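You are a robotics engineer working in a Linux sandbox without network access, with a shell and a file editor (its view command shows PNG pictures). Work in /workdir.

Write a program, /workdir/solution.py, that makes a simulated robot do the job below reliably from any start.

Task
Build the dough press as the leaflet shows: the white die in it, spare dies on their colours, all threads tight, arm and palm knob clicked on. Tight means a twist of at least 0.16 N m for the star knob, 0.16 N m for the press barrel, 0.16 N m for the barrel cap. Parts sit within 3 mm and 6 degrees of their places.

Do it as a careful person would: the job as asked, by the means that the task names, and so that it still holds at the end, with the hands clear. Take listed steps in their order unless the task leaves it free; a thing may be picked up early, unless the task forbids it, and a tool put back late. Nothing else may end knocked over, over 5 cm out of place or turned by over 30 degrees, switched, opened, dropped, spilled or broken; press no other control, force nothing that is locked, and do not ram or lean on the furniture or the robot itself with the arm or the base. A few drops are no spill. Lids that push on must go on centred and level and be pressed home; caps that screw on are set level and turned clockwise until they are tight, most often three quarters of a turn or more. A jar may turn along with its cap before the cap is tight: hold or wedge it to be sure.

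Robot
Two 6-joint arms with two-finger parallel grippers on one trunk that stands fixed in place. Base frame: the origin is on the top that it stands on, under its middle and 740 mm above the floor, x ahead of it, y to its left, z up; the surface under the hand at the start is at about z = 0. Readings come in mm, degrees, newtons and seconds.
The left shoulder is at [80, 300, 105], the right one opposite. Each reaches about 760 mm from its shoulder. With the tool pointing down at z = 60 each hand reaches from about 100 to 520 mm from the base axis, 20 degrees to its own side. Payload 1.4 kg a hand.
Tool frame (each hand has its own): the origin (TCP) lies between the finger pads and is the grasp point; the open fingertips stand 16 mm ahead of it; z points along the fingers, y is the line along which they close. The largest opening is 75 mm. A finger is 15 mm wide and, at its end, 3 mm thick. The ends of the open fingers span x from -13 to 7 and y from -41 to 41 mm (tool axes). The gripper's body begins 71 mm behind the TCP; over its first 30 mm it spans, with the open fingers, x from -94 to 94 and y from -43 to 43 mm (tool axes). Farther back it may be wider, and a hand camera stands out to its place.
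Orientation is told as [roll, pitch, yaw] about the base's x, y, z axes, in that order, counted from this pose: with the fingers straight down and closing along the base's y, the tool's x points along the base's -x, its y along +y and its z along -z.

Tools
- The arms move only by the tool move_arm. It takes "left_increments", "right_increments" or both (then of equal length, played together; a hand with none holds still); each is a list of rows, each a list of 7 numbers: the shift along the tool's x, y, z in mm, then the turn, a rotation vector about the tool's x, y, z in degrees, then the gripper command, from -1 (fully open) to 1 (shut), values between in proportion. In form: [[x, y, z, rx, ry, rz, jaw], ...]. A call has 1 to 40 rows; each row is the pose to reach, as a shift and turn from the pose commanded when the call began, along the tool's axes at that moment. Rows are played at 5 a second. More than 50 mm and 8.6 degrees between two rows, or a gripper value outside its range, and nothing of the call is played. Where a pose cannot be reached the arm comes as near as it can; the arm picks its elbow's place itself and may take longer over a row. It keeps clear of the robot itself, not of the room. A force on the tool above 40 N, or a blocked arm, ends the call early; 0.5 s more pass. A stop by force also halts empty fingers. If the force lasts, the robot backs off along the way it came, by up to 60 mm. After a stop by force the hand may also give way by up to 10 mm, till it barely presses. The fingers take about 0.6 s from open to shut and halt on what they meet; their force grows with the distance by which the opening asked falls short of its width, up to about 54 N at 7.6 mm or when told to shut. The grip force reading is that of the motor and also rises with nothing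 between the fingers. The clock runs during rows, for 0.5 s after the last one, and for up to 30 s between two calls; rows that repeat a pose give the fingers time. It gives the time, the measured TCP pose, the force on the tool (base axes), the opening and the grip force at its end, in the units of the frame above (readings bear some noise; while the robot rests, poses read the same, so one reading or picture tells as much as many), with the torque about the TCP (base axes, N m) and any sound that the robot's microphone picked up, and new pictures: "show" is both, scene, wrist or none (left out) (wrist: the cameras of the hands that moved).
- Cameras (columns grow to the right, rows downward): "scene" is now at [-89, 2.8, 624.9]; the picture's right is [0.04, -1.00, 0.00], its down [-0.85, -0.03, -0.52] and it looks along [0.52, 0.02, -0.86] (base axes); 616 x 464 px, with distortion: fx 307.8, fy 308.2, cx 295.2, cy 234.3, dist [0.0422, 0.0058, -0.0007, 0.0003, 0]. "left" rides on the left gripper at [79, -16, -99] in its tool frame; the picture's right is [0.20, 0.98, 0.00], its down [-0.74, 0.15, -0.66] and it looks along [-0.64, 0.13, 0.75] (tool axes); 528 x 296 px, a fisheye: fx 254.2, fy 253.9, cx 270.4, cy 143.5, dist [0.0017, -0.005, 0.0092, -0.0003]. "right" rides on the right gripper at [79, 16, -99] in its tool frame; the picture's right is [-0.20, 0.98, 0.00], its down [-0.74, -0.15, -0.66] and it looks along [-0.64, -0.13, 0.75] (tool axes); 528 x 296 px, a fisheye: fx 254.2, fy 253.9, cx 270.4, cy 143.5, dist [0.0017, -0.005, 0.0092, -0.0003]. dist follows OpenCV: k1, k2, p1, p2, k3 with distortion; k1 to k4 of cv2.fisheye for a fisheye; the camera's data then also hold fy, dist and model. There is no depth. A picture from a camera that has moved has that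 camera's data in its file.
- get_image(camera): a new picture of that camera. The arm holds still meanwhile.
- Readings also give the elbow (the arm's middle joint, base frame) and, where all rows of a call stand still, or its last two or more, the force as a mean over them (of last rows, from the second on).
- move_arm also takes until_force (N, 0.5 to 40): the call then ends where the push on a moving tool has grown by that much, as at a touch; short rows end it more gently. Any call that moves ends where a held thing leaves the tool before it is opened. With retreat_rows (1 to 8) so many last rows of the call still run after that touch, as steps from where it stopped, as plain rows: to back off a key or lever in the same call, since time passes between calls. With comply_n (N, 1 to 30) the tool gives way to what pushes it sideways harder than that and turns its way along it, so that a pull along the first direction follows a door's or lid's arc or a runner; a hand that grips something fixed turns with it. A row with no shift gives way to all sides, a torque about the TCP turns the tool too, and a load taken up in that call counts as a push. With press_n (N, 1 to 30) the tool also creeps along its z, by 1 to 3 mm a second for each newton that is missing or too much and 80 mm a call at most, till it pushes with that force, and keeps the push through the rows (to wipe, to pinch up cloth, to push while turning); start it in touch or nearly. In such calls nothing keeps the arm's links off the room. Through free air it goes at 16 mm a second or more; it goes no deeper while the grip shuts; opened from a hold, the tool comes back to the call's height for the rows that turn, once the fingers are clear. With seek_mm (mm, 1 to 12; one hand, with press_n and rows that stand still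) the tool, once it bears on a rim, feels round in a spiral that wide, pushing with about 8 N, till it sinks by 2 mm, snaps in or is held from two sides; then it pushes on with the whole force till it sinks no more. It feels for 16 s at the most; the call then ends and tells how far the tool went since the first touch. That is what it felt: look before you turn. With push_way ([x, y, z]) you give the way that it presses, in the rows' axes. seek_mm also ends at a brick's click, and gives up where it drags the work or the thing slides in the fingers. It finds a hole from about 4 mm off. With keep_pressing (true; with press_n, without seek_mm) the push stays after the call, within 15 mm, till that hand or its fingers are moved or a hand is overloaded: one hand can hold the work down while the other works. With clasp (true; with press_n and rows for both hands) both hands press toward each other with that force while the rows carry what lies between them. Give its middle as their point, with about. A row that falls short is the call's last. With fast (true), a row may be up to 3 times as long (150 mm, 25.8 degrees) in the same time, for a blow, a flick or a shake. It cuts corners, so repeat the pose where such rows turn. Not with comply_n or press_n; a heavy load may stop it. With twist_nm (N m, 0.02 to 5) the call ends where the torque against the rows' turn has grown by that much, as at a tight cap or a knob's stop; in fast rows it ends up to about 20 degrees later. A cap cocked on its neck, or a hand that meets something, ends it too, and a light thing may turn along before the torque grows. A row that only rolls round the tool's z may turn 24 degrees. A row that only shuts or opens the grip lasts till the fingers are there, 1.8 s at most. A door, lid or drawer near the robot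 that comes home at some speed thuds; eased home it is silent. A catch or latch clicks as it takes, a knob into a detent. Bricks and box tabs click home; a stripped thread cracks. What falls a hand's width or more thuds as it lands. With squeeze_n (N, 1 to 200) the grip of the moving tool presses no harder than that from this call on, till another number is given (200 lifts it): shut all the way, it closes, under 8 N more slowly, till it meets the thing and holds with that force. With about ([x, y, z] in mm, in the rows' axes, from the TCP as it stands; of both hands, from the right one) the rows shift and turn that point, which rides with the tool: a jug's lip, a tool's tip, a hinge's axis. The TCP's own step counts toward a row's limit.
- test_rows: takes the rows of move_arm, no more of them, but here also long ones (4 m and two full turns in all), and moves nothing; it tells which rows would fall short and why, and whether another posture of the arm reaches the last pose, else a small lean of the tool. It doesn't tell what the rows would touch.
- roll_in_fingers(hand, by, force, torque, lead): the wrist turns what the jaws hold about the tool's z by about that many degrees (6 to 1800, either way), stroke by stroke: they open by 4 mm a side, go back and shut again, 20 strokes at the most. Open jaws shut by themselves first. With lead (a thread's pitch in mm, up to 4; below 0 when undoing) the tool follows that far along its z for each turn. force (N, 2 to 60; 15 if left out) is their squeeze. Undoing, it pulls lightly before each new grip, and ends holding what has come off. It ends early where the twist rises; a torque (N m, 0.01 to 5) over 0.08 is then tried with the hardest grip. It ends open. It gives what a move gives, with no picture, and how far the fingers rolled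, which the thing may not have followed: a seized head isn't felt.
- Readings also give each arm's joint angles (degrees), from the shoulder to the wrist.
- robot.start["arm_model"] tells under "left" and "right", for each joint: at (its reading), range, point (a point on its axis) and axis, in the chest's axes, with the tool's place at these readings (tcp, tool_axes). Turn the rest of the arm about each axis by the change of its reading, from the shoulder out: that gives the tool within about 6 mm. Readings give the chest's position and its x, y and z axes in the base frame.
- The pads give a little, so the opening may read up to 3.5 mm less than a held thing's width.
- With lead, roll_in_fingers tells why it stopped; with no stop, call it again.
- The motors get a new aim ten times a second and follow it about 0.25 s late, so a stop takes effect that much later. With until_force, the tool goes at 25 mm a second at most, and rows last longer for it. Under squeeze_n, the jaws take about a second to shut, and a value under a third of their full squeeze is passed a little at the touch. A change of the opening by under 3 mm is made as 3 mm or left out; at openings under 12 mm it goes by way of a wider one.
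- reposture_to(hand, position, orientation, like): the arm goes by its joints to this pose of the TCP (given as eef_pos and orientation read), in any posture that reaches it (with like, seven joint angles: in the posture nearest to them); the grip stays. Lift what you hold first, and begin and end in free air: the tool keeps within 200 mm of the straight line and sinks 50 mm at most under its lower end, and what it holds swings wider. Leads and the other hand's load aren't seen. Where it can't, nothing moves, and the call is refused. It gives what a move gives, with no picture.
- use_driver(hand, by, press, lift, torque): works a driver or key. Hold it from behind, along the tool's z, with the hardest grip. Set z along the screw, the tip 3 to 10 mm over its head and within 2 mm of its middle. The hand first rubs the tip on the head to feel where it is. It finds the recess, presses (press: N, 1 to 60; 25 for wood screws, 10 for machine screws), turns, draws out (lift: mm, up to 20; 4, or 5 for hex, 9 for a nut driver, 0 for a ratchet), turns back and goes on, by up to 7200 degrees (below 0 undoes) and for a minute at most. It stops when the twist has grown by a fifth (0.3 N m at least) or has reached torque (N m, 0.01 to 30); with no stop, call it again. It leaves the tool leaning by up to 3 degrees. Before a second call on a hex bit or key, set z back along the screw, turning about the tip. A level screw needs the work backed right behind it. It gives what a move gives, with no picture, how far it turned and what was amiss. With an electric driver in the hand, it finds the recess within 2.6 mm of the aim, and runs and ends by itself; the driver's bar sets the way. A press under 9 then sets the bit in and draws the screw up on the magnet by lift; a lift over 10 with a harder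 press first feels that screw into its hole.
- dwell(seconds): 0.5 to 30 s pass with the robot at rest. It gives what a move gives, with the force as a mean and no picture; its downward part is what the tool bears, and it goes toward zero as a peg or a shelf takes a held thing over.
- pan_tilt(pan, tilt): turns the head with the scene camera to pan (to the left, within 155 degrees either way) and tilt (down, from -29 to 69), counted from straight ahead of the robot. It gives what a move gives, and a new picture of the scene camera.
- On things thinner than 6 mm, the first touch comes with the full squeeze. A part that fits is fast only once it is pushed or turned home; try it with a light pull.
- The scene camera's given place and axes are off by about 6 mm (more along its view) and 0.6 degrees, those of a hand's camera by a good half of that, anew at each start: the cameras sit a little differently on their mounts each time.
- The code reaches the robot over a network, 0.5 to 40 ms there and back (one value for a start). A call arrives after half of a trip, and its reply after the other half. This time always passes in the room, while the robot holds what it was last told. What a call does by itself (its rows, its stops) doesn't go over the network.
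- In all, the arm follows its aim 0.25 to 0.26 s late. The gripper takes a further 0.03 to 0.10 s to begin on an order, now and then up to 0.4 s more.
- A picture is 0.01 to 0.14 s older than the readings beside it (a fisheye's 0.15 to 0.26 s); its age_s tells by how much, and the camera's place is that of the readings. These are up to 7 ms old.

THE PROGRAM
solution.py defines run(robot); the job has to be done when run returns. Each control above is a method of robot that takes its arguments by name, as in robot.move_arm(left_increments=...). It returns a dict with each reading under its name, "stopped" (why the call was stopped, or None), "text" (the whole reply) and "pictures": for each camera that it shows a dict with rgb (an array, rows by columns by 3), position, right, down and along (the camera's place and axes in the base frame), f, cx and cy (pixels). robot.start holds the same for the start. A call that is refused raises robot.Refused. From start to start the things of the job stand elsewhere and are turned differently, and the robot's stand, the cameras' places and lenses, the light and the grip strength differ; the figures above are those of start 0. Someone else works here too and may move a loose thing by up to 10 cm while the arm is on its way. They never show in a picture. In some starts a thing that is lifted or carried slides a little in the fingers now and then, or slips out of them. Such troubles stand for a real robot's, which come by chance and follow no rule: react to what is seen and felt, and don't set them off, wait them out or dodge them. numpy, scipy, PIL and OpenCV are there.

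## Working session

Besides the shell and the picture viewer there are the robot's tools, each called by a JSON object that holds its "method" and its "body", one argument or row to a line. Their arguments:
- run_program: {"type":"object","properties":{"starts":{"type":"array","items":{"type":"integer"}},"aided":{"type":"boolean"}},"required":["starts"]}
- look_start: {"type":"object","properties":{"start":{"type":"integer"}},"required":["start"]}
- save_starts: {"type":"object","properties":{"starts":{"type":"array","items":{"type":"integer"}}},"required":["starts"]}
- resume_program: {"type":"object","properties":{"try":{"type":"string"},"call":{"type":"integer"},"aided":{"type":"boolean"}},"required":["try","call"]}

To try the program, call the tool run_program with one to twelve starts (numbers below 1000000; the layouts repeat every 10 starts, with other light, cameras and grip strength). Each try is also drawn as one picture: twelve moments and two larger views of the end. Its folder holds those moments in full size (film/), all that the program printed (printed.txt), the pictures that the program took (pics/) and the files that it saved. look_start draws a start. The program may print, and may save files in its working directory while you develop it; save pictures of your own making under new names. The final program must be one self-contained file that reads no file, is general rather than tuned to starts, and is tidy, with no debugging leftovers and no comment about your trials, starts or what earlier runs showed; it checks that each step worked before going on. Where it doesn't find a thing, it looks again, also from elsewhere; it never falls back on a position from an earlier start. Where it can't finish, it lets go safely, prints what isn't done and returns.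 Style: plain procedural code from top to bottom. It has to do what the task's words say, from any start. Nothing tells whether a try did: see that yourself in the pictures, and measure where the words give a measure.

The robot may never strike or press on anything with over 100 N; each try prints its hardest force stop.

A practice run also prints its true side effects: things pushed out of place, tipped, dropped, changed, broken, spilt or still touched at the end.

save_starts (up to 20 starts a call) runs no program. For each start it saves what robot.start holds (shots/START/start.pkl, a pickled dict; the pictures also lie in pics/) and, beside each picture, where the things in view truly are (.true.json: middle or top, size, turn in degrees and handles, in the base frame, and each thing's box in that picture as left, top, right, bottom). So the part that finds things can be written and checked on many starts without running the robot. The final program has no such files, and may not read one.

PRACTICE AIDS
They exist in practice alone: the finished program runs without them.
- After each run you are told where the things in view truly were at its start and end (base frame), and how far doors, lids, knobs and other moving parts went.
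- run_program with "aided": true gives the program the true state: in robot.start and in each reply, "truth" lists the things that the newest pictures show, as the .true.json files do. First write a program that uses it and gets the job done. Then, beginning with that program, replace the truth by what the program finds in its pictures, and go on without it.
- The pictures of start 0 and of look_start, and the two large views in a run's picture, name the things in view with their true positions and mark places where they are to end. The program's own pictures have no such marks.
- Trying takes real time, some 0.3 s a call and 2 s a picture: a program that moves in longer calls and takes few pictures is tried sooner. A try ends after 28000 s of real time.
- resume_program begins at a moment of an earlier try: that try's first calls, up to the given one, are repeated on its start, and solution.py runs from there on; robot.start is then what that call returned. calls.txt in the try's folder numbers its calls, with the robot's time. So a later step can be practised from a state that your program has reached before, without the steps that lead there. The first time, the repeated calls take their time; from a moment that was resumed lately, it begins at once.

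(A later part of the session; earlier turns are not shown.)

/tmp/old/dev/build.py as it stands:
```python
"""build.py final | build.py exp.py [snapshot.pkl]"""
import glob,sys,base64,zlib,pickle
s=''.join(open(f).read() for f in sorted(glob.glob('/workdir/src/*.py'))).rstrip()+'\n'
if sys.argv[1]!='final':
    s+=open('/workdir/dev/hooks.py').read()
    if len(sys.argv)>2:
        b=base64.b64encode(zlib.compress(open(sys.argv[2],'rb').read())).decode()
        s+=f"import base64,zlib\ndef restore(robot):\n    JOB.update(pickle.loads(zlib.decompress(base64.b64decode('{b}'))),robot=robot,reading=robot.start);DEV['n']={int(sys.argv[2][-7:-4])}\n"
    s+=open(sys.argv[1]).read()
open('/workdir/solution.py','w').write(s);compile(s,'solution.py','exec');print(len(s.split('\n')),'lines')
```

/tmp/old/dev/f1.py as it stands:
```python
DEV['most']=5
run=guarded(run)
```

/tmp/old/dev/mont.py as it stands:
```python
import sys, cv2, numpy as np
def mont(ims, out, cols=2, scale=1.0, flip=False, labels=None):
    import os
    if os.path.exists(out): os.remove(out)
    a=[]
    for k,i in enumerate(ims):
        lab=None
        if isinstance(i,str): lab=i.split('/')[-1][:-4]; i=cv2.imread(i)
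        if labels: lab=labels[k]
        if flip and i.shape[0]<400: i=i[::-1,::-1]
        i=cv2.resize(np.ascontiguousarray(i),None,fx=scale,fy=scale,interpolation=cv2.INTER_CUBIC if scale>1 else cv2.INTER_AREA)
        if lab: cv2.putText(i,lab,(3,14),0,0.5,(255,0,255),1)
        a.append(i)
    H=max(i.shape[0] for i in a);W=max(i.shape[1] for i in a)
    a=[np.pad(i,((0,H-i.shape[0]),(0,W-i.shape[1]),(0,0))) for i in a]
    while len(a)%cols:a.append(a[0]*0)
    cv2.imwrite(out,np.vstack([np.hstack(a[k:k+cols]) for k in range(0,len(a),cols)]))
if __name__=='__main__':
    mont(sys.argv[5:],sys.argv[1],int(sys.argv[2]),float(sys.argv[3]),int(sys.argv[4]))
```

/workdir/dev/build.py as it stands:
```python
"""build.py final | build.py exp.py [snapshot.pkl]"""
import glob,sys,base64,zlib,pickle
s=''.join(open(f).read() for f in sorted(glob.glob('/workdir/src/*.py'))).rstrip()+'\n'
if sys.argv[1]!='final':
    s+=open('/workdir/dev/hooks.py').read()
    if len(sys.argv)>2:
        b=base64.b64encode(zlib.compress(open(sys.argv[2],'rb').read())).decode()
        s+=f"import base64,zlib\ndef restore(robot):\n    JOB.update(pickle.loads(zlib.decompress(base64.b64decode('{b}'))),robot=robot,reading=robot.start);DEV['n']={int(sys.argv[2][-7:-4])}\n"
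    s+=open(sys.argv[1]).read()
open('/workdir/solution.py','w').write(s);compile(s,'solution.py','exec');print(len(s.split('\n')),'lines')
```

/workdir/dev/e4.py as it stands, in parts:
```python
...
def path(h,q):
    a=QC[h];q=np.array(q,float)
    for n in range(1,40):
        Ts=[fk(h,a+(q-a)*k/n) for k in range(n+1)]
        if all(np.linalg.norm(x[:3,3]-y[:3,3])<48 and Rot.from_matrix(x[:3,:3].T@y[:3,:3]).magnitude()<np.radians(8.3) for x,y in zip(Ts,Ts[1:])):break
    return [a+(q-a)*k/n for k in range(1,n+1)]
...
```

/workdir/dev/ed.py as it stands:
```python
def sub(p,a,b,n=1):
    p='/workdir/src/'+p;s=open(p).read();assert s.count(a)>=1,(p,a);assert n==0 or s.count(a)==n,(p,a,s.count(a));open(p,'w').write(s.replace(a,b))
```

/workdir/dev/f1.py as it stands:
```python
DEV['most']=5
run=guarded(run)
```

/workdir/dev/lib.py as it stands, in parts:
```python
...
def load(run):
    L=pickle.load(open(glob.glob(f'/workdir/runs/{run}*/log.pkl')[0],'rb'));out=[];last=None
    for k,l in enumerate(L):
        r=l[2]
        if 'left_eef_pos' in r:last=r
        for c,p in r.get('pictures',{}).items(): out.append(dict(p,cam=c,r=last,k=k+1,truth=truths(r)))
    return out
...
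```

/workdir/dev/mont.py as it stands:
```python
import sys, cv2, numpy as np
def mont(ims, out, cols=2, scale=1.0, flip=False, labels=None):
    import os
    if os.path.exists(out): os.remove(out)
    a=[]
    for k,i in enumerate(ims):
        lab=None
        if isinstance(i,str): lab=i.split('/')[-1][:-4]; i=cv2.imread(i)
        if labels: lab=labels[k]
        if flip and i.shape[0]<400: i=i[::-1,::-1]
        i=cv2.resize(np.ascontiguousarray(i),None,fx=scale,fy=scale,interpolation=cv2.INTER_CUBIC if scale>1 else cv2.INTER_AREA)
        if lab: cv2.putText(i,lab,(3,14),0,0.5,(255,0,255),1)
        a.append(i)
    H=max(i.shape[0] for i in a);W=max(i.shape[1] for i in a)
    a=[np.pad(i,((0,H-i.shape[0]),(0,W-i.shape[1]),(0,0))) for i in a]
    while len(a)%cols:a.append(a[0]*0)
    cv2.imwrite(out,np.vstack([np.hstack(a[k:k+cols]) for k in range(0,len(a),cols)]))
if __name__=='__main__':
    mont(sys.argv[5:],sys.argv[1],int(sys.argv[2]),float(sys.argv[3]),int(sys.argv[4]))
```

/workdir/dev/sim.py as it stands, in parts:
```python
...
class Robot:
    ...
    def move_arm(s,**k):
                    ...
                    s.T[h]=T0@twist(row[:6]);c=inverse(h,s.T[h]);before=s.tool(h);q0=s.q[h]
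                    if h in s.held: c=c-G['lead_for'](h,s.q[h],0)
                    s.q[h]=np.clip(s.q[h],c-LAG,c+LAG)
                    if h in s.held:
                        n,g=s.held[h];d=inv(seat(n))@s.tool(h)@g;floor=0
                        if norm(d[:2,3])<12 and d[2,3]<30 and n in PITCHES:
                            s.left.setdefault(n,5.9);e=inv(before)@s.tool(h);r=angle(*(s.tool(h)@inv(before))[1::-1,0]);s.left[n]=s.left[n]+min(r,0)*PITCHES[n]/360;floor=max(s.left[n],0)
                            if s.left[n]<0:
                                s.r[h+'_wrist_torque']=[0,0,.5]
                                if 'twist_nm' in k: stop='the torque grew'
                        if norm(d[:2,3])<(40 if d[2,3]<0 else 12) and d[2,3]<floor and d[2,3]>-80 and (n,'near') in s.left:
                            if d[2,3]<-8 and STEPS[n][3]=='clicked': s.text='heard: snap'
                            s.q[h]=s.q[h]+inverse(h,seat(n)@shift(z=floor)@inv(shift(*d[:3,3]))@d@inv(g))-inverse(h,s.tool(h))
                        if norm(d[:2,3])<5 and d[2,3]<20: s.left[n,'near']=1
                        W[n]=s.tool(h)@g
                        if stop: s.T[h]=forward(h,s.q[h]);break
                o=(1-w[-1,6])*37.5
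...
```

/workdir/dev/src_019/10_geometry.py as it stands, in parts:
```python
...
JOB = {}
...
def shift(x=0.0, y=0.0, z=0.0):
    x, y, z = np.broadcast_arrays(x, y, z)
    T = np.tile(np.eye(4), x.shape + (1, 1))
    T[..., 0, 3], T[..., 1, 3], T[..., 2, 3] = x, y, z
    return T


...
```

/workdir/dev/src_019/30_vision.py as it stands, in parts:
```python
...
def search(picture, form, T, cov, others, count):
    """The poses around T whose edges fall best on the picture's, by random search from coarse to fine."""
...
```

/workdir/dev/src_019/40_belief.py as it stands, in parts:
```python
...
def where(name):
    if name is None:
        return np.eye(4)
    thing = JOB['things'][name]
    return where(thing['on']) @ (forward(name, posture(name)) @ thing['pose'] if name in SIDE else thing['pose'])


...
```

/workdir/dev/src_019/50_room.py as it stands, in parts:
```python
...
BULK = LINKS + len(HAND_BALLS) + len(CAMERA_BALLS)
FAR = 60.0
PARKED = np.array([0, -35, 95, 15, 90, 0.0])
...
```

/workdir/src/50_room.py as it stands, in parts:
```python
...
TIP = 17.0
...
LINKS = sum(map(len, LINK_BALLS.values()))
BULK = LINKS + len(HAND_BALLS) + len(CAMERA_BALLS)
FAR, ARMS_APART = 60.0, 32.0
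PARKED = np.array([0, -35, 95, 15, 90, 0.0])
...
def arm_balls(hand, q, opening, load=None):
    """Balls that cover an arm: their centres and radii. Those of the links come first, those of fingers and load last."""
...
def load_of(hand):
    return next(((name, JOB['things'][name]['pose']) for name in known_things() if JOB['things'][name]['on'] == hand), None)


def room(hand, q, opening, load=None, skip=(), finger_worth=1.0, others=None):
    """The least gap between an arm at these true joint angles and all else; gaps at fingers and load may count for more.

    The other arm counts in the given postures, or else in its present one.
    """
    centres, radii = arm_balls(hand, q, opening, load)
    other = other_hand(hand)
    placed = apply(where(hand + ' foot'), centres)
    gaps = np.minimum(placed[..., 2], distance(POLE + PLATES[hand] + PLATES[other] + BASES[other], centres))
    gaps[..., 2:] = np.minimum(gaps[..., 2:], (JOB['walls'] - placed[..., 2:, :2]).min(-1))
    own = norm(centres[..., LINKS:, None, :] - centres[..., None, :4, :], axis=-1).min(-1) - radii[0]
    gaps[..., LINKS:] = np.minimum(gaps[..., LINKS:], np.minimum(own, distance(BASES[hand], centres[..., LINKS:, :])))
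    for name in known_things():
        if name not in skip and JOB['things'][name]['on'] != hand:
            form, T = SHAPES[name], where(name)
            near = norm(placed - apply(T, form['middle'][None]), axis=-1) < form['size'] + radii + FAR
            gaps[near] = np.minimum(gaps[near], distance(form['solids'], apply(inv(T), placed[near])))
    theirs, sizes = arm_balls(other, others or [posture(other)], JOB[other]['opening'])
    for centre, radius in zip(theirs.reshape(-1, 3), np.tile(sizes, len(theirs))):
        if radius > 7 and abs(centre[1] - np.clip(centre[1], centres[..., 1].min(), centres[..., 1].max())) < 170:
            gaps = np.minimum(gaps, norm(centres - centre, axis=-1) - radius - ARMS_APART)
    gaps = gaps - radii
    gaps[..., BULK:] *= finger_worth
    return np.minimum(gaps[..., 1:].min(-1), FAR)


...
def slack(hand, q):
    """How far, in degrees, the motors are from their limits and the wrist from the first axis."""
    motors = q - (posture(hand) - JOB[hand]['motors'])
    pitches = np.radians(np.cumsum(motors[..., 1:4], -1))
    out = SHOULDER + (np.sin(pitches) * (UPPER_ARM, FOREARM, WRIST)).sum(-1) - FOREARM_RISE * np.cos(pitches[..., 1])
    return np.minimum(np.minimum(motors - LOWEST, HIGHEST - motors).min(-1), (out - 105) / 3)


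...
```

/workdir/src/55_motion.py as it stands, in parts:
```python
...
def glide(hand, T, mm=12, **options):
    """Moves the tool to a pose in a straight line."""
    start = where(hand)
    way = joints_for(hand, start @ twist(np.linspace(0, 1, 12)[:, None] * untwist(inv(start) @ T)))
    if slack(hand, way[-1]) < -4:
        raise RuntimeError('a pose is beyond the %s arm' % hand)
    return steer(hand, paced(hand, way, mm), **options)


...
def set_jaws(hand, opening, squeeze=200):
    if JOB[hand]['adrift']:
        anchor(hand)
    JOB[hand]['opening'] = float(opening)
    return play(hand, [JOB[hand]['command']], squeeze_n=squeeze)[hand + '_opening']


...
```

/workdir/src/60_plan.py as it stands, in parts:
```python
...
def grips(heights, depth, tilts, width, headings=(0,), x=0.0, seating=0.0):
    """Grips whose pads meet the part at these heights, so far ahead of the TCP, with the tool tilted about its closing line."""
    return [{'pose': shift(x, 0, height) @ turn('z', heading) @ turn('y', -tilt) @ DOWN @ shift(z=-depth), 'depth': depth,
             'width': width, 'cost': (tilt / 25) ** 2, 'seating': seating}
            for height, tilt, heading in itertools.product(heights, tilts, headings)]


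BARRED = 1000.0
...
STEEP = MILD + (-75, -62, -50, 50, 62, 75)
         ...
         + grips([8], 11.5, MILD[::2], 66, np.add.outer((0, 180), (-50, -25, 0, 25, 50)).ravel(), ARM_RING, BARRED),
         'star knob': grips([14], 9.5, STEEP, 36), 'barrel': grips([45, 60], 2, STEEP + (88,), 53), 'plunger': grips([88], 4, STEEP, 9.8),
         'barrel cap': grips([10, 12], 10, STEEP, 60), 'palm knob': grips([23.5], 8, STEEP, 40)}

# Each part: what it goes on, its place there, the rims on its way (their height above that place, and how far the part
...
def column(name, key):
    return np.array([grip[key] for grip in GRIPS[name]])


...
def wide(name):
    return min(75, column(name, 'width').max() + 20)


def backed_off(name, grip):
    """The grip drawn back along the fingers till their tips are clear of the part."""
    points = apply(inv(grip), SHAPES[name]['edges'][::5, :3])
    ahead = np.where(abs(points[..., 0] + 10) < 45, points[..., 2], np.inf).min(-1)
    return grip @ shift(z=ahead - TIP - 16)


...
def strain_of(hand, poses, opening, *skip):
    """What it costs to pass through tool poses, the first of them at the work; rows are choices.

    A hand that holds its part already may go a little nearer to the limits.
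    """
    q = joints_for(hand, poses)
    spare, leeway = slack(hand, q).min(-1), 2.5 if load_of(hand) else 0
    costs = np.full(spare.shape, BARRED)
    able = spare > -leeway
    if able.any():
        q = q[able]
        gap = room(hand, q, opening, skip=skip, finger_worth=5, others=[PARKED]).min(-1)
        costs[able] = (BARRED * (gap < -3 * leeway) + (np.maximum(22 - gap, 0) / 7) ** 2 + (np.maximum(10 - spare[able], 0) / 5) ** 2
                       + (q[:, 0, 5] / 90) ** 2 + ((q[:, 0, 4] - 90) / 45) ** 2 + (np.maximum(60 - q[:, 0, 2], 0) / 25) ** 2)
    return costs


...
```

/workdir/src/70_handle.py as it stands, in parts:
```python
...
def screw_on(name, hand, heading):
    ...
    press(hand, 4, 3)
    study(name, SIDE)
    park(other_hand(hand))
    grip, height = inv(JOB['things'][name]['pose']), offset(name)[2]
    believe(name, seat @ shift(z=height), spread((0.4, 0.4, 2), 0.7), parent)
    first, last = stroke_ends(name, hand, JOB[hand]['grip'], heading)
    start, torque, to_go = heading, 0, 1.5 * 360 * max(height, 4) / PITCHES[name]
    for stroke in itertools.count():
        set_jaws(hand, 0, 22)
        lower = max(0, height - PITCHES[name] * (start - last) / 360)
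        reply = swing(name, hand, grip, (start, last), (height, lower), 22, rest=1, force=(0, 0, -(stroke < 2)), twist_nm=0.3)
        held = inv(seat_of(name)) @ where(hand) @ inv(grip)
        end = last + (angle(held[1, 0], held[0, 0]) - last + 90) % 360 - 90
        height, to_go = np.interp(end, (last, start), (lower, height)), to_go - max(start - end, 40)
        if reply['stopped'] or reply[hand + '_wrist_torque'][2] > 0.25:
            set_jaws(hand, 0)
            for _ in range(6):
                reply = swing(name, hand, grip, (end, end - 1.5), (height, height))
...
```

```bash
cd /workdir/dev; export OMP_NUM_THREADS=1; grep -v '^\[.*s\]  \|spot\|SCAN' ../runs/020_start0/log.txt | head -12 | cut -c1-600; cat > /tmp/p3.py <<'E'
import sys;sys.path.insert(0,'/workdir/dev')
from lib import *
import re
out=pickle.load(open('/workdir/runs/020_start0/out.pkl','rb'))
res=[]
for qr,m,Q,t in out:
    a,ra=arm_balls('left',Q,30);b,rb=arm_balls('right',m,75)
    G=norm(a[...,:,None,:]-b,axis=-1)-ra[:,None]-rb
    mm=re.search(r'row (\d+): the arm would meet the other',t)
    if mm:
        k=int(mm.group(1))-1;i,j=np.unravel_index(G[k].argmin(),G[k].shape);res.append((round(G[k].min()),round(G[max(k-1,0)].min()),int(i),int(j),int(qr[0])))
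    else: res.append((-99,round(G.min()),0,0,t[:60]))
for r in sorted(res,key=lambda r:r[:2]): print(r,end=' ')
print(LINKS,BULK)
E
python3 /tmp/p3.py
```

```text
[0 0s] >> survey
[6 18s] << survey 
[8 23s] left hand would fall short: row 21, 22, 23, 24, 25, 26, 27, 28, 29, 30, 31, 32, 33, 34, 35, 36, 37, 38 (row 21: the arm would meet the other arm; short by 5.0 mm and 1.0 degrees; no clear posture reaches the last pose from here)
[8 23s] left hand would fall short: row 31, 32, 33, 34, 35, 36, 37, 38 (row 31: the arm would meet the other arm; short by 3.0 mm and 1.0 degrees; no clear posture reaches the last pose from here)
[11 34s] every row is in reach
[11 34s] left hand would fall short: row 38 (row 38: the arm would meet the other arm; short by 7.0 mm and 2.0 degrees; no clear posture reaches the last pose from here; it does with the tool turned by [-13.0, 0.0, -7.0] degrees about the base axes)
[14 43s] every row is in reach
[14 43s] left hand would fall short: row 38 (row 38: the arm would meet the other arm; short by 12.0 mm and 1.0 degrees; no clear posture reaches the last pose from here; it does with the tool turned by [-5.0, -11.0, 9.0] degrees about the base axes)
[14 43s] real 115 s, sim 43 s, cpu 15 s
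(-99, -34, 0, 0, 'every row is in reach') (-99, -33, 0, 0, 'every row is in reach') (-99, -29, 0, 0, 'every row is in reach') (-99, -28, 0, 0, 'every row is in reach') (-99, -28, 0, 0, 'every row is in reach') (-99, -27, 0, 0, 'every row is in reach') (-99, -24, 0, 0, 'every row is in reach') (-99, -23, 0, 0, 'every row is in reach') (-99, -23, 0, 0, 'every row is in reach') (-99, -22, 0, 0, 'every row is in reach') (-99, -22, 0, 0, 'every row is in reach') (-99, -22, 0, 0, 'every row is in reach') (-99, -21, 0, 0, 'every row is in reach') (-99, -21, 0, 0, 'every row is in reach') (-99, -20, 0, 0, 'every row is in reach') (-99, -20, 0, 0, 'every row is in reach') (-99, -18, 0, 0, 'every row is in reach') (-99, -18, 0, 0, 'every row is in reach') (-99, -14, 0, 0, 'every row is in reach') (-99, -14, 0, 0, 'every row is in reach') (-99, -14, 0, 0, 'every row is in reach') (-99, -13, 0, 0, 'every row is in reach') (-99, -13, 0, 0, 'every row is in reach') (-99, -13, 0, 0, 'left hand would fall short: row 33, 34, 35, 36, 37, 38 (row ') (-99, -13, 0, 0, 'every row is in reach') (-99, -12, 0, 0, 'every row is in reach') (-99, -12, 0, 0, 'every row is in reach') (-99, -12, 0, 0, 'every row is in reach') (-99, -11, 0, 0, 'every row is in reach') (-99, -11, 0, 0, 'every row is in reach') (-99, -10, 0, 0, 'every row is in reach') (-99, -10, 0, 0, 'every row is in reach') (-99, -9, 0, 0, 'every row is in reach') (-99, -9, 0, 0, 'every row is in reach') (-99, -9, 0, 0, 'every row is in reach') (-99, -8, 0, 0, 'every row is in reach') (-99, -7, 0, 0, 'every row is in reach') (-99, -7, 0, 0, 'every row is in reach') (-99, -6, 0, 0, 'every row is in reach') (-99, -6, 0, 0, 'every row is in reach') (-99, -6, 0, 0, 'every row is in reach') (-99, -5, 0, 0, 'every row is in reach') (-40, -31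, 24, 17, 45) (-25, -26, 29, 17, 20) (-25, -16, 15, 29, 20) (-24, -23, 25, 40, 45) (-23, -20, 16, 33, 45) (-23, -19, 15, 35, 45) (-22, -20, 23, 30, 20) (-22, -14, 15, 29, 20) (-21, -21, 17, 29, 20) (-21, -20, 25, 51, 45) (-20, -20, 15, 29, 20) (-18, -18, 14, 29, 20) (-18, -16, 26, 32, 45) (-18, -13, 15, 29, 20) (-17, -17, 26, 32, 45) (-17, -12, 16, 32, 20) (-16, -14, 15, 44, 45) (-16, -11, 15, 29, 20) (-15, -14, 21, 3, 0) (-14, -10, 24, 8, 0) (-14, -3, 24, 2, 45) (-13, -12, 29, 1, 0) (-13, -12, 22, 34, 45) (-13, -6, 13, 33, 45) (-12, -4, 28, 12, 20) (-11, -16, 29, 16, 45) (-11, -8, 25, 2, 0) (-11, -8, 44, 13, 45) (-11, -7, 15, 41, 20) (-10, -9, 24, 32, 45) (-10, -8, 15, 29, 20) (-10, -6, 44, 8, 0) (-10, -3, 15, 35, 45) (-10, -2, 21, 1, 45) (-10, 2, 50, 2, 45) (-9, -6, 43, 2, 0) (-9, -6, 44, 8, 0) (-9, -4, 33, 2, 0) (-9, -4, 33, 13, 0) (-9, 0, 15, 39, 45) (-8, -4, 32, 1, 0) (-8, -3, 44, 7, 0) (-8, -3, 53, 43, 20) (-8, -1, 15, 40, 20) (-8, 1, 32, 15, 45) (-8, 2, 44, 3, 20) (-7, -5, 21, 2, 0) (-7, -5, 15, 35, 45) (-7, -4, 15, 29, 20) (-6, -4, 33, 2, 0) (-5, -2, 44, 2, 0) (-5, -2, 33, 16, 45) (-5, -1, 32, 1, 0) (-5, 0, 33, 12, 20) (-5, 2, 15, 39, 45) (-4, -6, 38, 30, 0) (-4, -3, 44, 2, 0) (-4, -2, 21, 2, 0) (-4, -1, 12, 48, 45) (-4, -1, 15, 42, 45) (-4, 3, 15, 24, 45) (-3, 2, 21, 0, 20) (-2, 0, 33, 9, 0) (-2, 4, 24, 8, 20) (-2, 5, 15, 29, 20) (-1, 0, 43, 1, 0) (0, 2, 12, 32, 20) (0, 3, 32, 0, 0) (1, 1, 33, 8, 0) (1, 3, 39, 3, 0) (1, 5, 48, 9, 20) (1, 12, 33, 3, 20) (2, 8, 32, 4, 0) (3, 5, 44, 0, 0) (3, 6, 43, 0, 0) (4, 5, 14, 44, 45) (4, 7, 53, 3, 0) (5, 7, 33, 12, 0) (6, 8, 44, 10, 0) (6, 11, 47, 5, 0) (6, 12, 21, 6, 20) (7, 9, 49, 8, 0) (7, 10, 29, 5, 0) (8, 10, 33, 4, 0) (10, 13, 33, 5, 0) (12, 15, 18, 0, 0) (13, 16, 44, 4, 0) (14, 17, 33, 7, 0) (15, 17, 44, 5, 0) (17, 19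, 44, 0, 0) (21, 25, 21, 8, 0) (31, 36, 33, 5, 20) (31, 39, 44, 11, 20) 16 32
```

```bash
cd /workdir/dev; export OMP_NUM_THREADS=1; cat > /tmp/e.py <<'E'
import sys;sys.path.insert(0,'/workdir/dev')
from ed import sub
sub('50_room.py',"FAR, ARMS_APART = 60.0, 32.0","FAR = 60.0")
sub('50_room.py',"""    for centre, radius in zip(theirs.reshape(-1, 3), np.tile(sizes, len(theirs))):
        if radius > 7 and abs(centre[1] - np.clip(centre[1], centres[..., 1].min(), centres[..., 1].max())) < 170:
            gaps = np.minimum(gaps, norm(centres - centre, axis=-1) - radius - ARMS_APART)
""","""    margins = np.where(np.arange(len(sizes)) < 4, 22, 32)
    for centre, radius in zip(theirs[:, sizes > 7].reshape(-1, 3), np.tile((sizes + margins)[sizes > 7], len(theirs))):
        if abs(centre[1] - np.clip(centre[1], centres[..., 1].min(), centres[..., 1].max())) < 170:
            gaps = np.minimum(gaps, norm(centres - centre, axis=-1) - radius)
""")
sub('50_room.py',"The other arm counts in the given postures, or else in its present one.","The other arm counts, with a margin, in the given postures or else in its present one.")
sub('60_plan.py',"""'barrel': grips([45, 60], 2, STEEP + (88,), 53), 'plunger': grips([88], 4, STEEP, 9.8),
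""","""'barrel': grips([45, 60], 2, STEEP + (88,), 53),
         'plunger': grips([88], 4, STEEP, 9.8) + grips([68], 4, (-10, -5, 0, 5, 10), 9.8, seating=BARRED),
""")
sub('60_plan.py',"    return min(75, column(name, 'width').max() + 20)","    return min(75, column(name, 'width').max() + (45 if name == 'plunger' else 20))")
sub('60_plan.py','''till their tips are clear of the part."""''','''till their tips are clear of the part; the plunger's rod may stay between them."""''')
sub('60_plan.py',"    return grip @ shift(z=ahead - TIP - 16)","    return grip @ shift(z=np.maximum(ahead - TIP - 16, -40 if name == 'plunger' else -np.inf))")
sub('60_plan.py',"2.5 if load_of(hand) else 0","4 if load_of(hand) else 2")
sub('60_plan.py',"""        q = q[able]
        gap = room(hand, q, opening, skip=skip, finger_worth=5, others=[PARKED]).min(-1)
        costs[able] = (BARRED * (gap < -3 * leeway) + (np.maximum(22 - gap, 0) / 7) ** 2 + (np.maximum(10 - spare[able], 0) / 5) ** 2
                       + (q[:, 0, 5] / 90) ** 2 + ((q[:, 0, 4] - 90) / 45) ** 2 + (np.maximum(60 - q[:, 0, 2], 0) / 25) ** 2)
""","""        q, spare = q[able], spare[able]
        gap = room(hand, q, opening, skip=skip, finger_worth=5, others=[PARKED]).min(-1)
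        costs[able] = (BARRED * (gap < 4 - 3 * leeway) + (np.maximum(22 - gap, 0) / 7) ** 2
                       + (np.maximum(10 - spare, 0) / 5) ** 2 + 6 * np.maximum(-spare, 0)
                       + (q[:, 0, 5] / 90) ** 2 + ((q[:, 0, 4] - 90) / 45) ** 2 + (np.maximum(60 - q[:, 0, 2], 0) / 25) ** 2)
""")
sub('55_motion.py',"slack(hand, way[-1]) < -4","slack(hand, way[-1]) < -6")
E
python3 /tmp/e.py; (python3 t8.py 01234 > /tmp/a.txt 2>&1 &) ; python3 t8.py 56789 > /tmp/b.txt 2>&1; sleep 10; cat /tmp/a.txt /tmp/b.txt
```

```text
0 red:L0/0/2 yellow:L0/0/1 green:L0/0/1 blue:L0/1/2 pin:L10/0/0 cup:L0/0/0 arm:R0r/4>L20/7/1 star:R30/0/2 white:L10/1N/0 barrel:L20/0/2 plunger:L50/8/0 cap:R40/8/0 palm:L40/0/0 8s
1 red:L0/0/2 yellow:L0/0/1 green:L0/0/1 blue:L10/6N/2 pin:L10/0/0 cup:L20/0/0 arm:L10/5/1 star:L20/1/0 white:L10/0/0 barrel:R50/1/0 plunger:R40/0/0 cap:R0/0>L30/1/2 palm:R40/0/0 7s
2 red:L0/1/1 yellow:L0/0/2 green:L0/1/1 blue:L0/2/1 pin:L10/0/0 cup:L0/0/0 arm:L10/6/5 star:L10/0/0 white:L-10/3/3 barrel:L50/2/0 plunger:L40/0/0 cap:L40/2/1 palm:L40/0/0 6s
3 red:L0/0/2 yellow:L0/0/1 green:L-20/3N/4 blue:L0/1/1 pin:L10/0/0 cup:L0/0/0 arm:L10/4/1 star:R0/0>L10/0/0 white:L10/0/0 barrel:R75/4/1 plunger:L40/0/0 cap:R40/1/1 palm:R40/0/0 9s
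4 red:L10/0/3 yellow:L0/0/1 green:L20/1N/4 blue:L0/0/1 pin:L10/0/0 cup:L0/0/0 arm:R30/9/1 star:R30/0/2 white:L10/0/1 barrel:L-40/4>L30/0/0 plunger:L50/2/0 cap:L30/0/2 palm:R40/0/0 9s
5 red:L0/0/2 yellow:L0/0/1 green:L0/0/1 blue:L0/1/1 pin:L10/0/0 cup:L20/1N/0 arm:R0/1>L10/4/1 star:R0/0>L10/0/0 white:L10/0/0 barrel:R50/3/0 plunger:R5/0>L40/0/0 cap:R40/1/0 palm:R40/1/0 9s
6 red:L0/0/2 yellow:L0/0/1 green:L0/1/1 blue:L0/2/1 pin:L10/0/0 cup:L0/1/0 arm:L10/3/1 star:L10/2/0 white:L20/1N/0 barrel:R75/3/0 plunger:R40/0/2 cap:R40/2/1 palm:R-20/1>L40/0/0 6s
7 red:L-10/0/3 yellow:L0/0/1 green:L0/0/1 blue:L0/0/2 pin:L10/0/0 cup:L0/0/0 arm:R0/2>L0/4/3 star:R30/0/0 white:L10/0/0 barrel:R75/5/2 plunger:L40/0/0 cap:L30/1/2 palm:R-20/1>L40/0/0 9s
8 red:L10/0/5 yellow:L0/0/1 green:L-20/3N/4 blue:L0/0/1 pin:L10/0/0 cup:L0/0/0 arm:R10/0>L10/4/1 star:R30/1/0 white:L10/0/0 barrel:R50/1/0 plunger:R40/0/0 cap:L30/1/2 palm:R40/1/0 7s
9 red:L0/0/2 yellow:L0/0/1 green:L0/0/1 blue:L-30/4N/6 pin:L10/0/0 cup:L10/0/0 arm:L30/7/1 star:L10/0/0 white:L10/1/1 barrel:R62/4/0 plunger:L62/1/0 cap:R40/4/1 palm:R40/0/0 12s
```

```bash
cd /workdir/dev; export OMP_NUM_THREADS=1; python3 build.py f1.py; (python3 sim.py 0 > /tmp/a.txt 2>&1 &) ; python3 sim.py 5 > /tmp/b.txt 2>&1; sleep 8; tail -n 8 /tmp/a.txt /tmp/b.txt
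```

```text
1955 lines
==> /tmp/a.txt <==

==> /tmp/b.txt <==
[322] TROUBLE ('star knob',) the star knob does not get tight
[330] TROUBLE ('star knob',) cannot take hold of the star knob again
[335] TROUBLE ('star knob',) found no grip for the star knob
[337] TROUBLE ('star knob',) found no grip for the star knob
[339] TROUBLE ('star knob',) found no grip for the star knob
not done: star knob, white die, barrel, plunger, barrel cap, palm knob
[342] real 49 s, sim 499 s, cpu 48 s
{'star knob': [4.7, 3.9, -107.0], 'white die': [-245.7, 36.1, -101.8], 'barrel': [211.8, -327.2, -76.2], 'plunger': [22.0, -271.8, 153.6], 'barrel cap': [13.7, -329.9, 262.4], 'palm knob': [-47.9, 84.0, -101.5]}
```

```bash
cd /workdir/dev; export OMP_NUM_THREADS=1; cat /tmp/a.txt; sed -i "s/=\[0,0,.5\]/=[0,0,.6]/" sim.py; (python3 sim.py 0 > /tmp/a.txt 2>&1 &) ; python3 sim.py 5 > /tmp/b.txt 2>&1; sleep 25; tail -n 8 /tmp/a.txt /tmp/b.txt
```

```text
the dough press is built
[1157] real 69 s, sim 1483 s, cpu 69 s
{}
==> /tmp/a.txt <==
the dough press is built
[581] real 67 s, sim 778 s, cpu 66 s
{}

==> /tmp/b.txt <==
[322] TROUBLE ('star knob',) the star knob does not get tight
[330] TROUBLE ('star knob',) cannot take hold of the star knob again
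[335] TROUBLE ('star knob',) found no grip for the star knob
[337] TROUBLE ('star knob',) found no grip for the star knob
[339] TROUBLE ('star knob',) found no grip for the star knob
not done: star knob, white die, barrel, plunger, barrel cap, palm knob
[342] real 54 s, sim 499 s, cpu 52 s
{'star knob': [4.7, 3.9, -107.0], 'white die': [-245.7, 36.1, -101.8], 'barrel': [211.8, -327.2, -76.2], 'plunger': [22.0, -271.8, 153.6], 'barrel cap': [13.7, -329.9, 262.4], 'palm knob': [-47.9, 84.0, -101.5]}
```

```bash
cd /tmp/dry5; grep -n 'star knob' log.txt | cut -c1-200 | head -40; grep -n -A14 'feel_in star knob' log.txt | cut -c1-220 | head -50
```

```text
12:[5 8s] SCAN scene camera {'red die': array([368. , 199. ,   5.8]), 'yellow die': array([260. , 379. ,  13.8]), 'green die': array([371. , 299. ,  13.8]), 'blue die': array([270. , 605. ,   5.8]), '
480:[207 249s] >> fit_part star knob
481:[207 249s] SNAP star knob
482:[207 249s] >> plan star knob
483:[207 249s] << plan star knob ('right', 0, 36, '(214.0 -128.0 8.0 | 0.0 0.0 yaw 0.0)')
484:[207 249s] >> grasp star knob right .
487:[210 254s] spot star knob right True m 0.90 n 50 s 0.0 d [-0.  0.  0. -0. -0.  0.] 
492:[214 259s] << grasp star knob right . True
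494:[215 260s] >> set_down star knob right .
496:[217 263s] spot star knob right True m 0.90 n 50 s 0.0 d [-0.  0.  0.  0.  0.  0.] 
499:[219 266s] >> let_go star knob right . .
502:[221 269s] << let_go star knob right . . 
503:[221 269s] << set_down star knob right . 
504:[221 269s] >> plan star knob
505:[221 269s] << plan star knob ('left', 10, 36, None)
506:[221 269s] >> grasp star knob left .
509:[224 276s] spot star knob left  True m 0.90 n 50 s 0.0 d [-0.  0.  0.  0. -0.  0.] 
514:[228 280s] << grasp star knob left . True
516:[229 282s] >> line_up star knob left
523:[232 288s] spot star knob left  True m 0.90 n 50 s 0.0 d [-0.  0.  0.  0.  0. -0.] 
526:[233 288s] spot star knob right True m 0.90 n 50 s 0.0 d [-0. -0. -0.  0. -0. -0.] 
527:[233 288s]   == STUDY star knob [ 1.6 -0.5 28.3] tilt [-0.2 -0.3] sd [0.47, 0.51, 0.43] star knob c=None yaw None tilt None (call None)
528:[233 288s] << line_up star knob left 320.0
529:[233 288s] >> feel_in star knob left 320.0 13 2
534:[235 290s] spot star knob left  True m 0.90 n 50 s 0.0 d [-0.  0.  0. -0. -0. -0.] 
537:[236 290s] spot star knob right True m 0.90 n 50 s 0.0 d [-0. -0. -0.  0. -0.  0.] 
538:[236 290s]   == STUDY star knob [-0.4 -0.5 15.9] tilt [0.1 0.1] sd [0.43, 0.44, 0.37] star knob c=None yaw None tilt None (call None)
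545:[239 293s] spot star knob left  True m 0.90 n 50 s 0.0 d [-0.  0. -0. -0. -0. -0.] 
548:[240 293s] spot star knob right True m 0.90 n 50 s 0.0 d [ 0. -0. -0. -0. -0.  0.] 
549:[240 293s]   == STUDY star knob [-0.1 -0.2  8.1] tilt [0.1 0.1] sd [0.4, 0.41, 0.35] star knob c=None yaw None tilt None (call None)
550:[240 293s] << feel_in star knob left 320.0 13 2 
557:[243 295s] spot star knob left  True m 0.90 n 50 s 0.0 d [ 0. -0. -0. -0.  0.  0.] 
560:[244 295s] spot star knob right True m 0.90 n 50 s 0.1 d [ 0.  -0.  -0.1 -0.  -0.   0. ] 
561:[244 295s]   == STUDY star knob [0.1 0.  6.1] tilt [0.8 1. ] sd [0.39, 0.4, 0.34] star knob c=None yaw None tilt None (call None)
653:[322 476s] TROUBLE ('star knob',) the star knob does not get tight
672:[328 484s] >> fit_part star knob
673:[328 484s] SNAP star knob
674:[328 484s] >> take_hold_again star knob
675:[328 484s] >> grasp star knob left .
677:[330 487s] spot star knob left  False m 0.20 n 50 s 781.7 d [-0.  0.  0. -0.  0. -0.] 
529:[233 288s] >> feel_in star knob left 320.0 13 2
530-[234 290s]    move l 7 {'fast': False} [266.5 153.  146. ] e [ 36.  -4. 102.  71.  90.  -2.] F [-1.4, 0.0, -0.1] [0, 0, 0.05] op 35 
531-[234 290s]       want [ 0. -0. 16.] got [-0.4 -0.5 15.9] tilt [0.1 0.1] f 0 lead [-0.4 -0.8  0.9 -0.7  0.7  0.6]
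532-[235 290s] spot stand left  True m 0.90 n 50 s 0.0 d [ 0.  0.  0. -0.  0.  0.] 
533-[235 290s] spot press arm left  True m 0.90 n 50 s 0.0 d [ 0.  0.  0. -0.  0. -0.] 
534-[235 290s] spot star knob left  True m 0.90 n 50 s 0.0 d [-0.  0.  0. -0. -0. -0.] 
535-[236 290s] spot stand right True m 0.90 n 50 s 0.0 d [-0. -0. -0. -0.  0.  0.] 
536-[236 290s] spot press arm right True m 0.90 n 50 s 0.0 d [ 0.  0. -0. -0.  0. -0.] 
537-[236 290s] spot star knob right True m 0.90 n 50 s 0.0 d [-0. -0. -0.  0. -0.  0.] 
538-[236 290s]   == STUDY star knob [-0.4 -0.5 15.9] tilt [0.1 0.1] sd [0.43, 0.44, 0.37] star knob c=None yaw None tilt None (call None)
539-[237 291s]    move l 2 {'fast': False} [266.6 152.2 145.2] e [ 36.  -4. 102.  71.  90.  -2.] F [-1.4, 0.0, -0.1] [0, 0, 0.05] op 35 
540-[237 291s]       want [ 0. -0. 15.] got [ 0.  -0.  14.9] tilt [0. 0.] f 0 lead [-0.4 -0.8  0.9 -0.7  0.7  0.6]
541-[238 293s]    move l 8 {'fast': False} [266.5 152.3 138.1] e [ 36.  -4. 104.  69.  90.  -2.] F [-1.4, 0.0, -0.1] [0, 0, 0.05] op 35 
542-[238 293s]       want [ 0.  -0.   8.5] got [-0.1 -0.2  8.1] tilt [0.1 0.1] f [ 0.   0.  -0.3] lead [-0.4 -0.8  0.9 -0.7  0.7  0.6]
543-[239 293s] spot stand left  True m 0.90 n 50 s 0.0 d [ 0.  0.  0.  0. -0.  0.] 
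--
550:[240 293s] << feel_in star knob left 320.0 13 2 
551-[241 294s]    move l 3 {'fast': False} [265.5 153.  136.7] e [ 36.  -4. 104.  69.  90.  -2.] F [-1.4, 0.0, -0.1] [0, 0, 0.05] op 35 
552-[241 294s]       want [-0.1 -0.2  7.6] got [-0.9 -1.1  6.4] tilt [0.2 0.3] f [ 0  0 -2] lead [-0.4 -0.5  0.9 -0.7  0.7  0.6]
553-[242 295s]    move l 4 {'fast': False} [267.1 151.8 136.7] e [ 36.  -2. 103.  70.  90.  -2.] F [-1.4, 0.0, -0.1] [0, 0, 0.05] op 35 
554-[242 295s]       want [-0.9 -1.1  5.9] got [0.2 0.2 6.3] tilt [0.8 1. ] f [ 0  0 -4] lead [-0.4 -1.5  2.5 -1.7  0.7  0.6]
555-[243 295s] spot stand left  True m 0.90 n 50 s 0.6 d [ 0.2  0.2  0.1  0.  -0.   0. ] 
556-[243 295s] spot press arm left  True m 0.90 n 50 s 0.3 d [ 0.   0.   0.1  0.   0.  -0. ] 
557-[243 295s] spot star knob left  True m 0.90 n 50 s 0.0 d [ 0. -0. -0. -0.  0.  0.] 
558-[244 295s] spot stand right True m 0.90 n 50 s 0.0 d [-0. -0. -0. -0.  0.  0.] 
559-[244 295s] spot press arm right True m 0.90 n 50 s 0.0 d [-0. -0. -0. -0. -0.  0.] 
560-[244 295s] spot star knob right True m 0.90 n 50 s 0.1 d [ 0.  -0.  -0.1 -0.  -0.   0. ] 
561-[244 295s]   == STUDY star knob [0.1 0.  6.1] tilt [0.8 1. ] sd [0.39, 0.4, 0.34] star knob c=None yaw None tilt None (call None)
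562-[245 298s]    move r 12 {'fast': True} [ 354.8 -299.3  512.7] e [  0. -35.  95.  15.  90.   0.] F [-0.9, -0.4, -0.4] [0, 0, 0.05] op 75.0 
563-[246 299s]    move l 1 {'fast': False, 'squeeze_n': 22} [267.1 151.8 136.5] e [ 36.  -2. 103.  70.  90.  -2.] F [-1.4, 0.0, -0.1] [0, 0, 0.05] op 35 
564-[247 303s]    move l 18 {'fast': False, 'twist_nm': 0.3} [272.7 148.  144.6] e [  38.   -4.  103.   82.   81. -110.] F [-1.4, 0.0, -0.1] [0, 0, 0.05] op 35 
```

```bash
cd /tmp/dry5; sed -n 564,600p log.txt | cut -c1-200
```

```text
[247 303s]    move l 18 {'fast': False, 'twist_nm': 0.3} [272.7 148.  144.6] e [  38.   -4.  103.   82.   81. -110.] F [-1.4, 0.0, -0.1] [0, 0, 0.05] op 35 
[247 303s]       swing -110 short 0.2 [-6.1 -1.2 13.9] h 5.7 tq [0, 0, 0.05] grip 0.0 
[248 304s]    move l 1 {'fast': False, 'squeeze_n': 200} [273.  148.1 144.3] e [  38.   -4.  103.   82.   81. -110.] F [-1.4, 0.0, -0.1] [0, 0, 0.05] op 56.0 
[249 308s]    move l 16 {'fast': True} [269.2 152.2 134.8] e [ 33.  -4. 104.  83. 100. 110.] F [-1.4, 0.0, -0.1] [0, 0, 0.05] op 56.0 
[250 308s]    move l 2 {'fast': False} [267.1 148.9 136.1] e [ 33.  -4. 104.  83.  99. 110.] F [-1.4, 0.0, -0.1] [0, 0, 0.05] op 56.0 
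[251 309s]    move l 1 {'fast': False} [267.6 149.6 136.1] e [ 33.  -4. 104.  83.  99. 110.] F [-1.4, 0.0, -0.1] [0, 0, 0.05] op 56.0 
[252 310s]    move l 1 {'fast': False, 'squeeze_n': 22} [266.9 148.7 136.4] e [ 33.  -4. 104.  83.  99. 110.] F [-1.4, 0.0, -0.1] [0, 0, 0.05] op 0 
[253 317s]    move l 34 {'fast': False, 'twist_nm': 0.3} [268.1 150.  134.2] e [  38.   -4.  105.   82.   80. -110.] F [-1.4, 0.0, -0.1] [0, 0, 0.05] op 0 
[253 317s]       swing -225 short -0.1 [-1.1  2.   4. ] h 4.9 tq [0, 0, 0.05] grip 0.0 
[254 318s]    move l 1 {'fast': False, 'squeeze_n': 200} [268.4 150.2 134.4] e [  38.   -4.  105.   82.   80. -110.] F [-1.4, 0.0, -0.1] [0, 0, 0.05] op 56.0 
[255 321s]    move l 16 {'fast': True} [269.4 152.1 134.3] e [ 33.  -4. 105.  82. 100. 110.] F [-1.4, 0.0, -0.1] [0, 0, 0.05] op 56.0 
[256 322s]    move l 2 {'fast': False} [267.1 148.9 135.3] e [ 33.  -4. 104.  82.  99. 110.] F [-1.4, 0.0, -0.1] [0, 0, 0.05] op 56.0 
[257 323s]    move l 1 {'fast': False} [267.6 149.6 135.3] e [ 33.  -4. 104.  82.  99. 110.] F [-1.4, 0.0, -0.1] [0, 0, 0.05] op 56.0 
[258 324s]    move l 1 {'fast': False, 'squeeze_n': 22} [266.9 148.7 135.6] e [ 33.  -4. 104.  82.  99. 110.] F [-1.4, 0.0, -0.1] [0, 0, 0.05] op 0 
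[259 331s]    move l 34 {'fast': False, 'twist_nm': 0.3} [268.7 149.7 134.7] e [  38.   -4.  105.   82.   80. -110.] F [-1.4, 0.0, -0.1] [0, 0, 0.05] op 0 
[259 331s]       swing -225 short -0.1 [-1.7  1.5  4.4] h 4.1 tq [0, 0, 0.05] grip 0.0 
[260 332s]    move l 1 {'fast': False, 'squeeze_n': 200} [269.  150.  134.8] e [  38.   -4.  105.   82.   80. -110.] F [-1.4, 0.0, -0.1] [0, 0, 0.05] op 56.0 
[261 335s]    move l 16 {'fast': True} [269.4 152.1 133.8] e [ 33.  -4. 105.  82. 100. 110.] F [-1.4, 0.0, -0.1] [0, 0, 0.05] op 56.0 
[262 336s]    move l 2 {'fast': False} [267.1 148.9 134.3] e [ 33.  -4. 105.  82.  99. 110.] F [-1.4, 0.0, -0.1] [0, 0, 0.05] op 56.0 
[263 337s]    move l 1 {'fast': False} [267.6 149.6 134.3] e [ 33.  -4. 105.  82.  99. 110.] F [-1.4, 0.0, -0.1] [0, 0, 0.05] op 56.0 
[264 338s]    move l 1 {'fast': False, 'squeeze_n': 22} [267.  148.6 134.6] e [ 33.  -4. 105.  82.  99. 110.] F [-1.4, 0.0, -0.1] [0, 0, 0.05] op 0 
[265 345s]    move l 34 {'fast': False, 'twist_nm': 0.3} [268.7 149.7 133.9] e [  38.   -4.  105.   82.   80. -110.] F [-1.4, 0.0, -0.1] [0, 0, 0.05] op 0 
[265 345s]       swing -225 short -0.1 [-1.7  1.5  3.6] h 3.4 tq [0, 0, 0.05] grip 0.0 
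[266 346s]    move l 1 {'fast': False, 'squeeze_n': 200} [269. 150. 134.] e [  38.   -4.  105.   82.   80. -110.] F [-1.4, 0.0, -0.1] [0, 0, 0.05] op 56.0 
[267 349s]    move l 16 {'fast': True} [269.4 152.1 133. ] e [ 33.  -4. 105.  82. 100. 110.] F [-1.4, 0.0, -0.1] [0, 0, 0.05] op 56.0 
[268 350s]    move l 2 {'fast': False} [267.1 148.9 133.6] e [ 33.  -4. 105.  82.  99. 110.] F [-1.4, 0.0, -0.1] [0, 0, 0.05] op 56.0 
[269 351s]    move l 1 {'fast': False} [267.6 149.6 133.5] e [ 33.  -4. 105.  82.  99. 110.] F [-1.4, 0.0, -0.1] [0, 0, 0.05] op 56.0 
[270 352s]    move l 1 {'fast': False, 'squeeze_n': 22} [267.  148.6 133.9] e [ 33.  -4. 105.  82.  99. 110.] F [-1.4, 0.0, -0.1] [0, 0, 0.05] op 0 
[271 359s]    move l 34 {'fast': False, 'twist_nm': 0.3} [268.7 149.7 133.2] e [  38.   -4.  105.   82.   80. -110.] F [-1.4, 0.0, -0.1] [0, 0, 0.05] op 0 
[271 359s]       swing -225 short -0.1 [-1.7  1.5  2.9] h 2.6 tq [0, 0, 0.05] grip 0.0 
[272 360s]    move l 1 {'fast': False, 'squeeze_n': 200} [269.  150.  133.2] e [  38.   -4.  105.   82.   80. -110.] F [-1.4, 0.0, -0.1] [0, 0, 0.05] op 56.0 
[273 363s]    move l 16 {'fast': True} [269.4 152.1 132.2] e [ 33.  -4. 105.  82. 100. 110.] F [-1.4, 0.0, -0.1] [0, 0, 0.05] op 56.0 
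[274 364s]    move l 2 {'fast': False} [267.1 148.9 132.8] e [ 33.  -4. 105.  82.  99. 110.] F [-1.4, 0.0, -0.1] [0, 0, 0.05] op 56.0 
[275 365s]    move l 1 {'fast': False} [267.6 149.6 132.8] e [ 33.  -4. 105.  82.  99. 110.] F [-1.4, 0.0, -0.1] [0, 0, 0.05] op 56.0 
[276 366s]    move l 1 {'fast': False, 'squeeze_n': 22} [267.  148.6 133.1] e [ 33.  -4. 105.  82.  99. 110.] F [-1.4, 0.0, -0.1] [0, 0, 0.05] op 0 
[277 373s]    move l 34 {'fast': False, 'twist_nm': 0.3} [268.7 149.7 132.4] e [  38.   -4.  105.   82.   80. -110.] F [-1.4, 0.0, -0.1] [0, 0, 0.05] op 0 
[277 373s]       swing -225 short -0.1 [-1.7  1.5  2.1] h 1.8 tq [0, 0, 0.05] grip 0.0 
```

```bash
cd /workdir/dev; cat > /tmp/e.py <<'E'
import sys;sys.path.insert(0,'/workdir/dev')
from ed import sub
sub('70_handle.py',"""        set_jaws(hand, 0, 22)
        lower""","""        if set_jaws(hand, 0, 22) < JOB[hand]['held width'] - 6:
            raise RuntimeError('missed the %s' % name)
        lower""")
E
python3 /tmp/e.py; python3 build.py f1.py
```

```text
1956 lines
```

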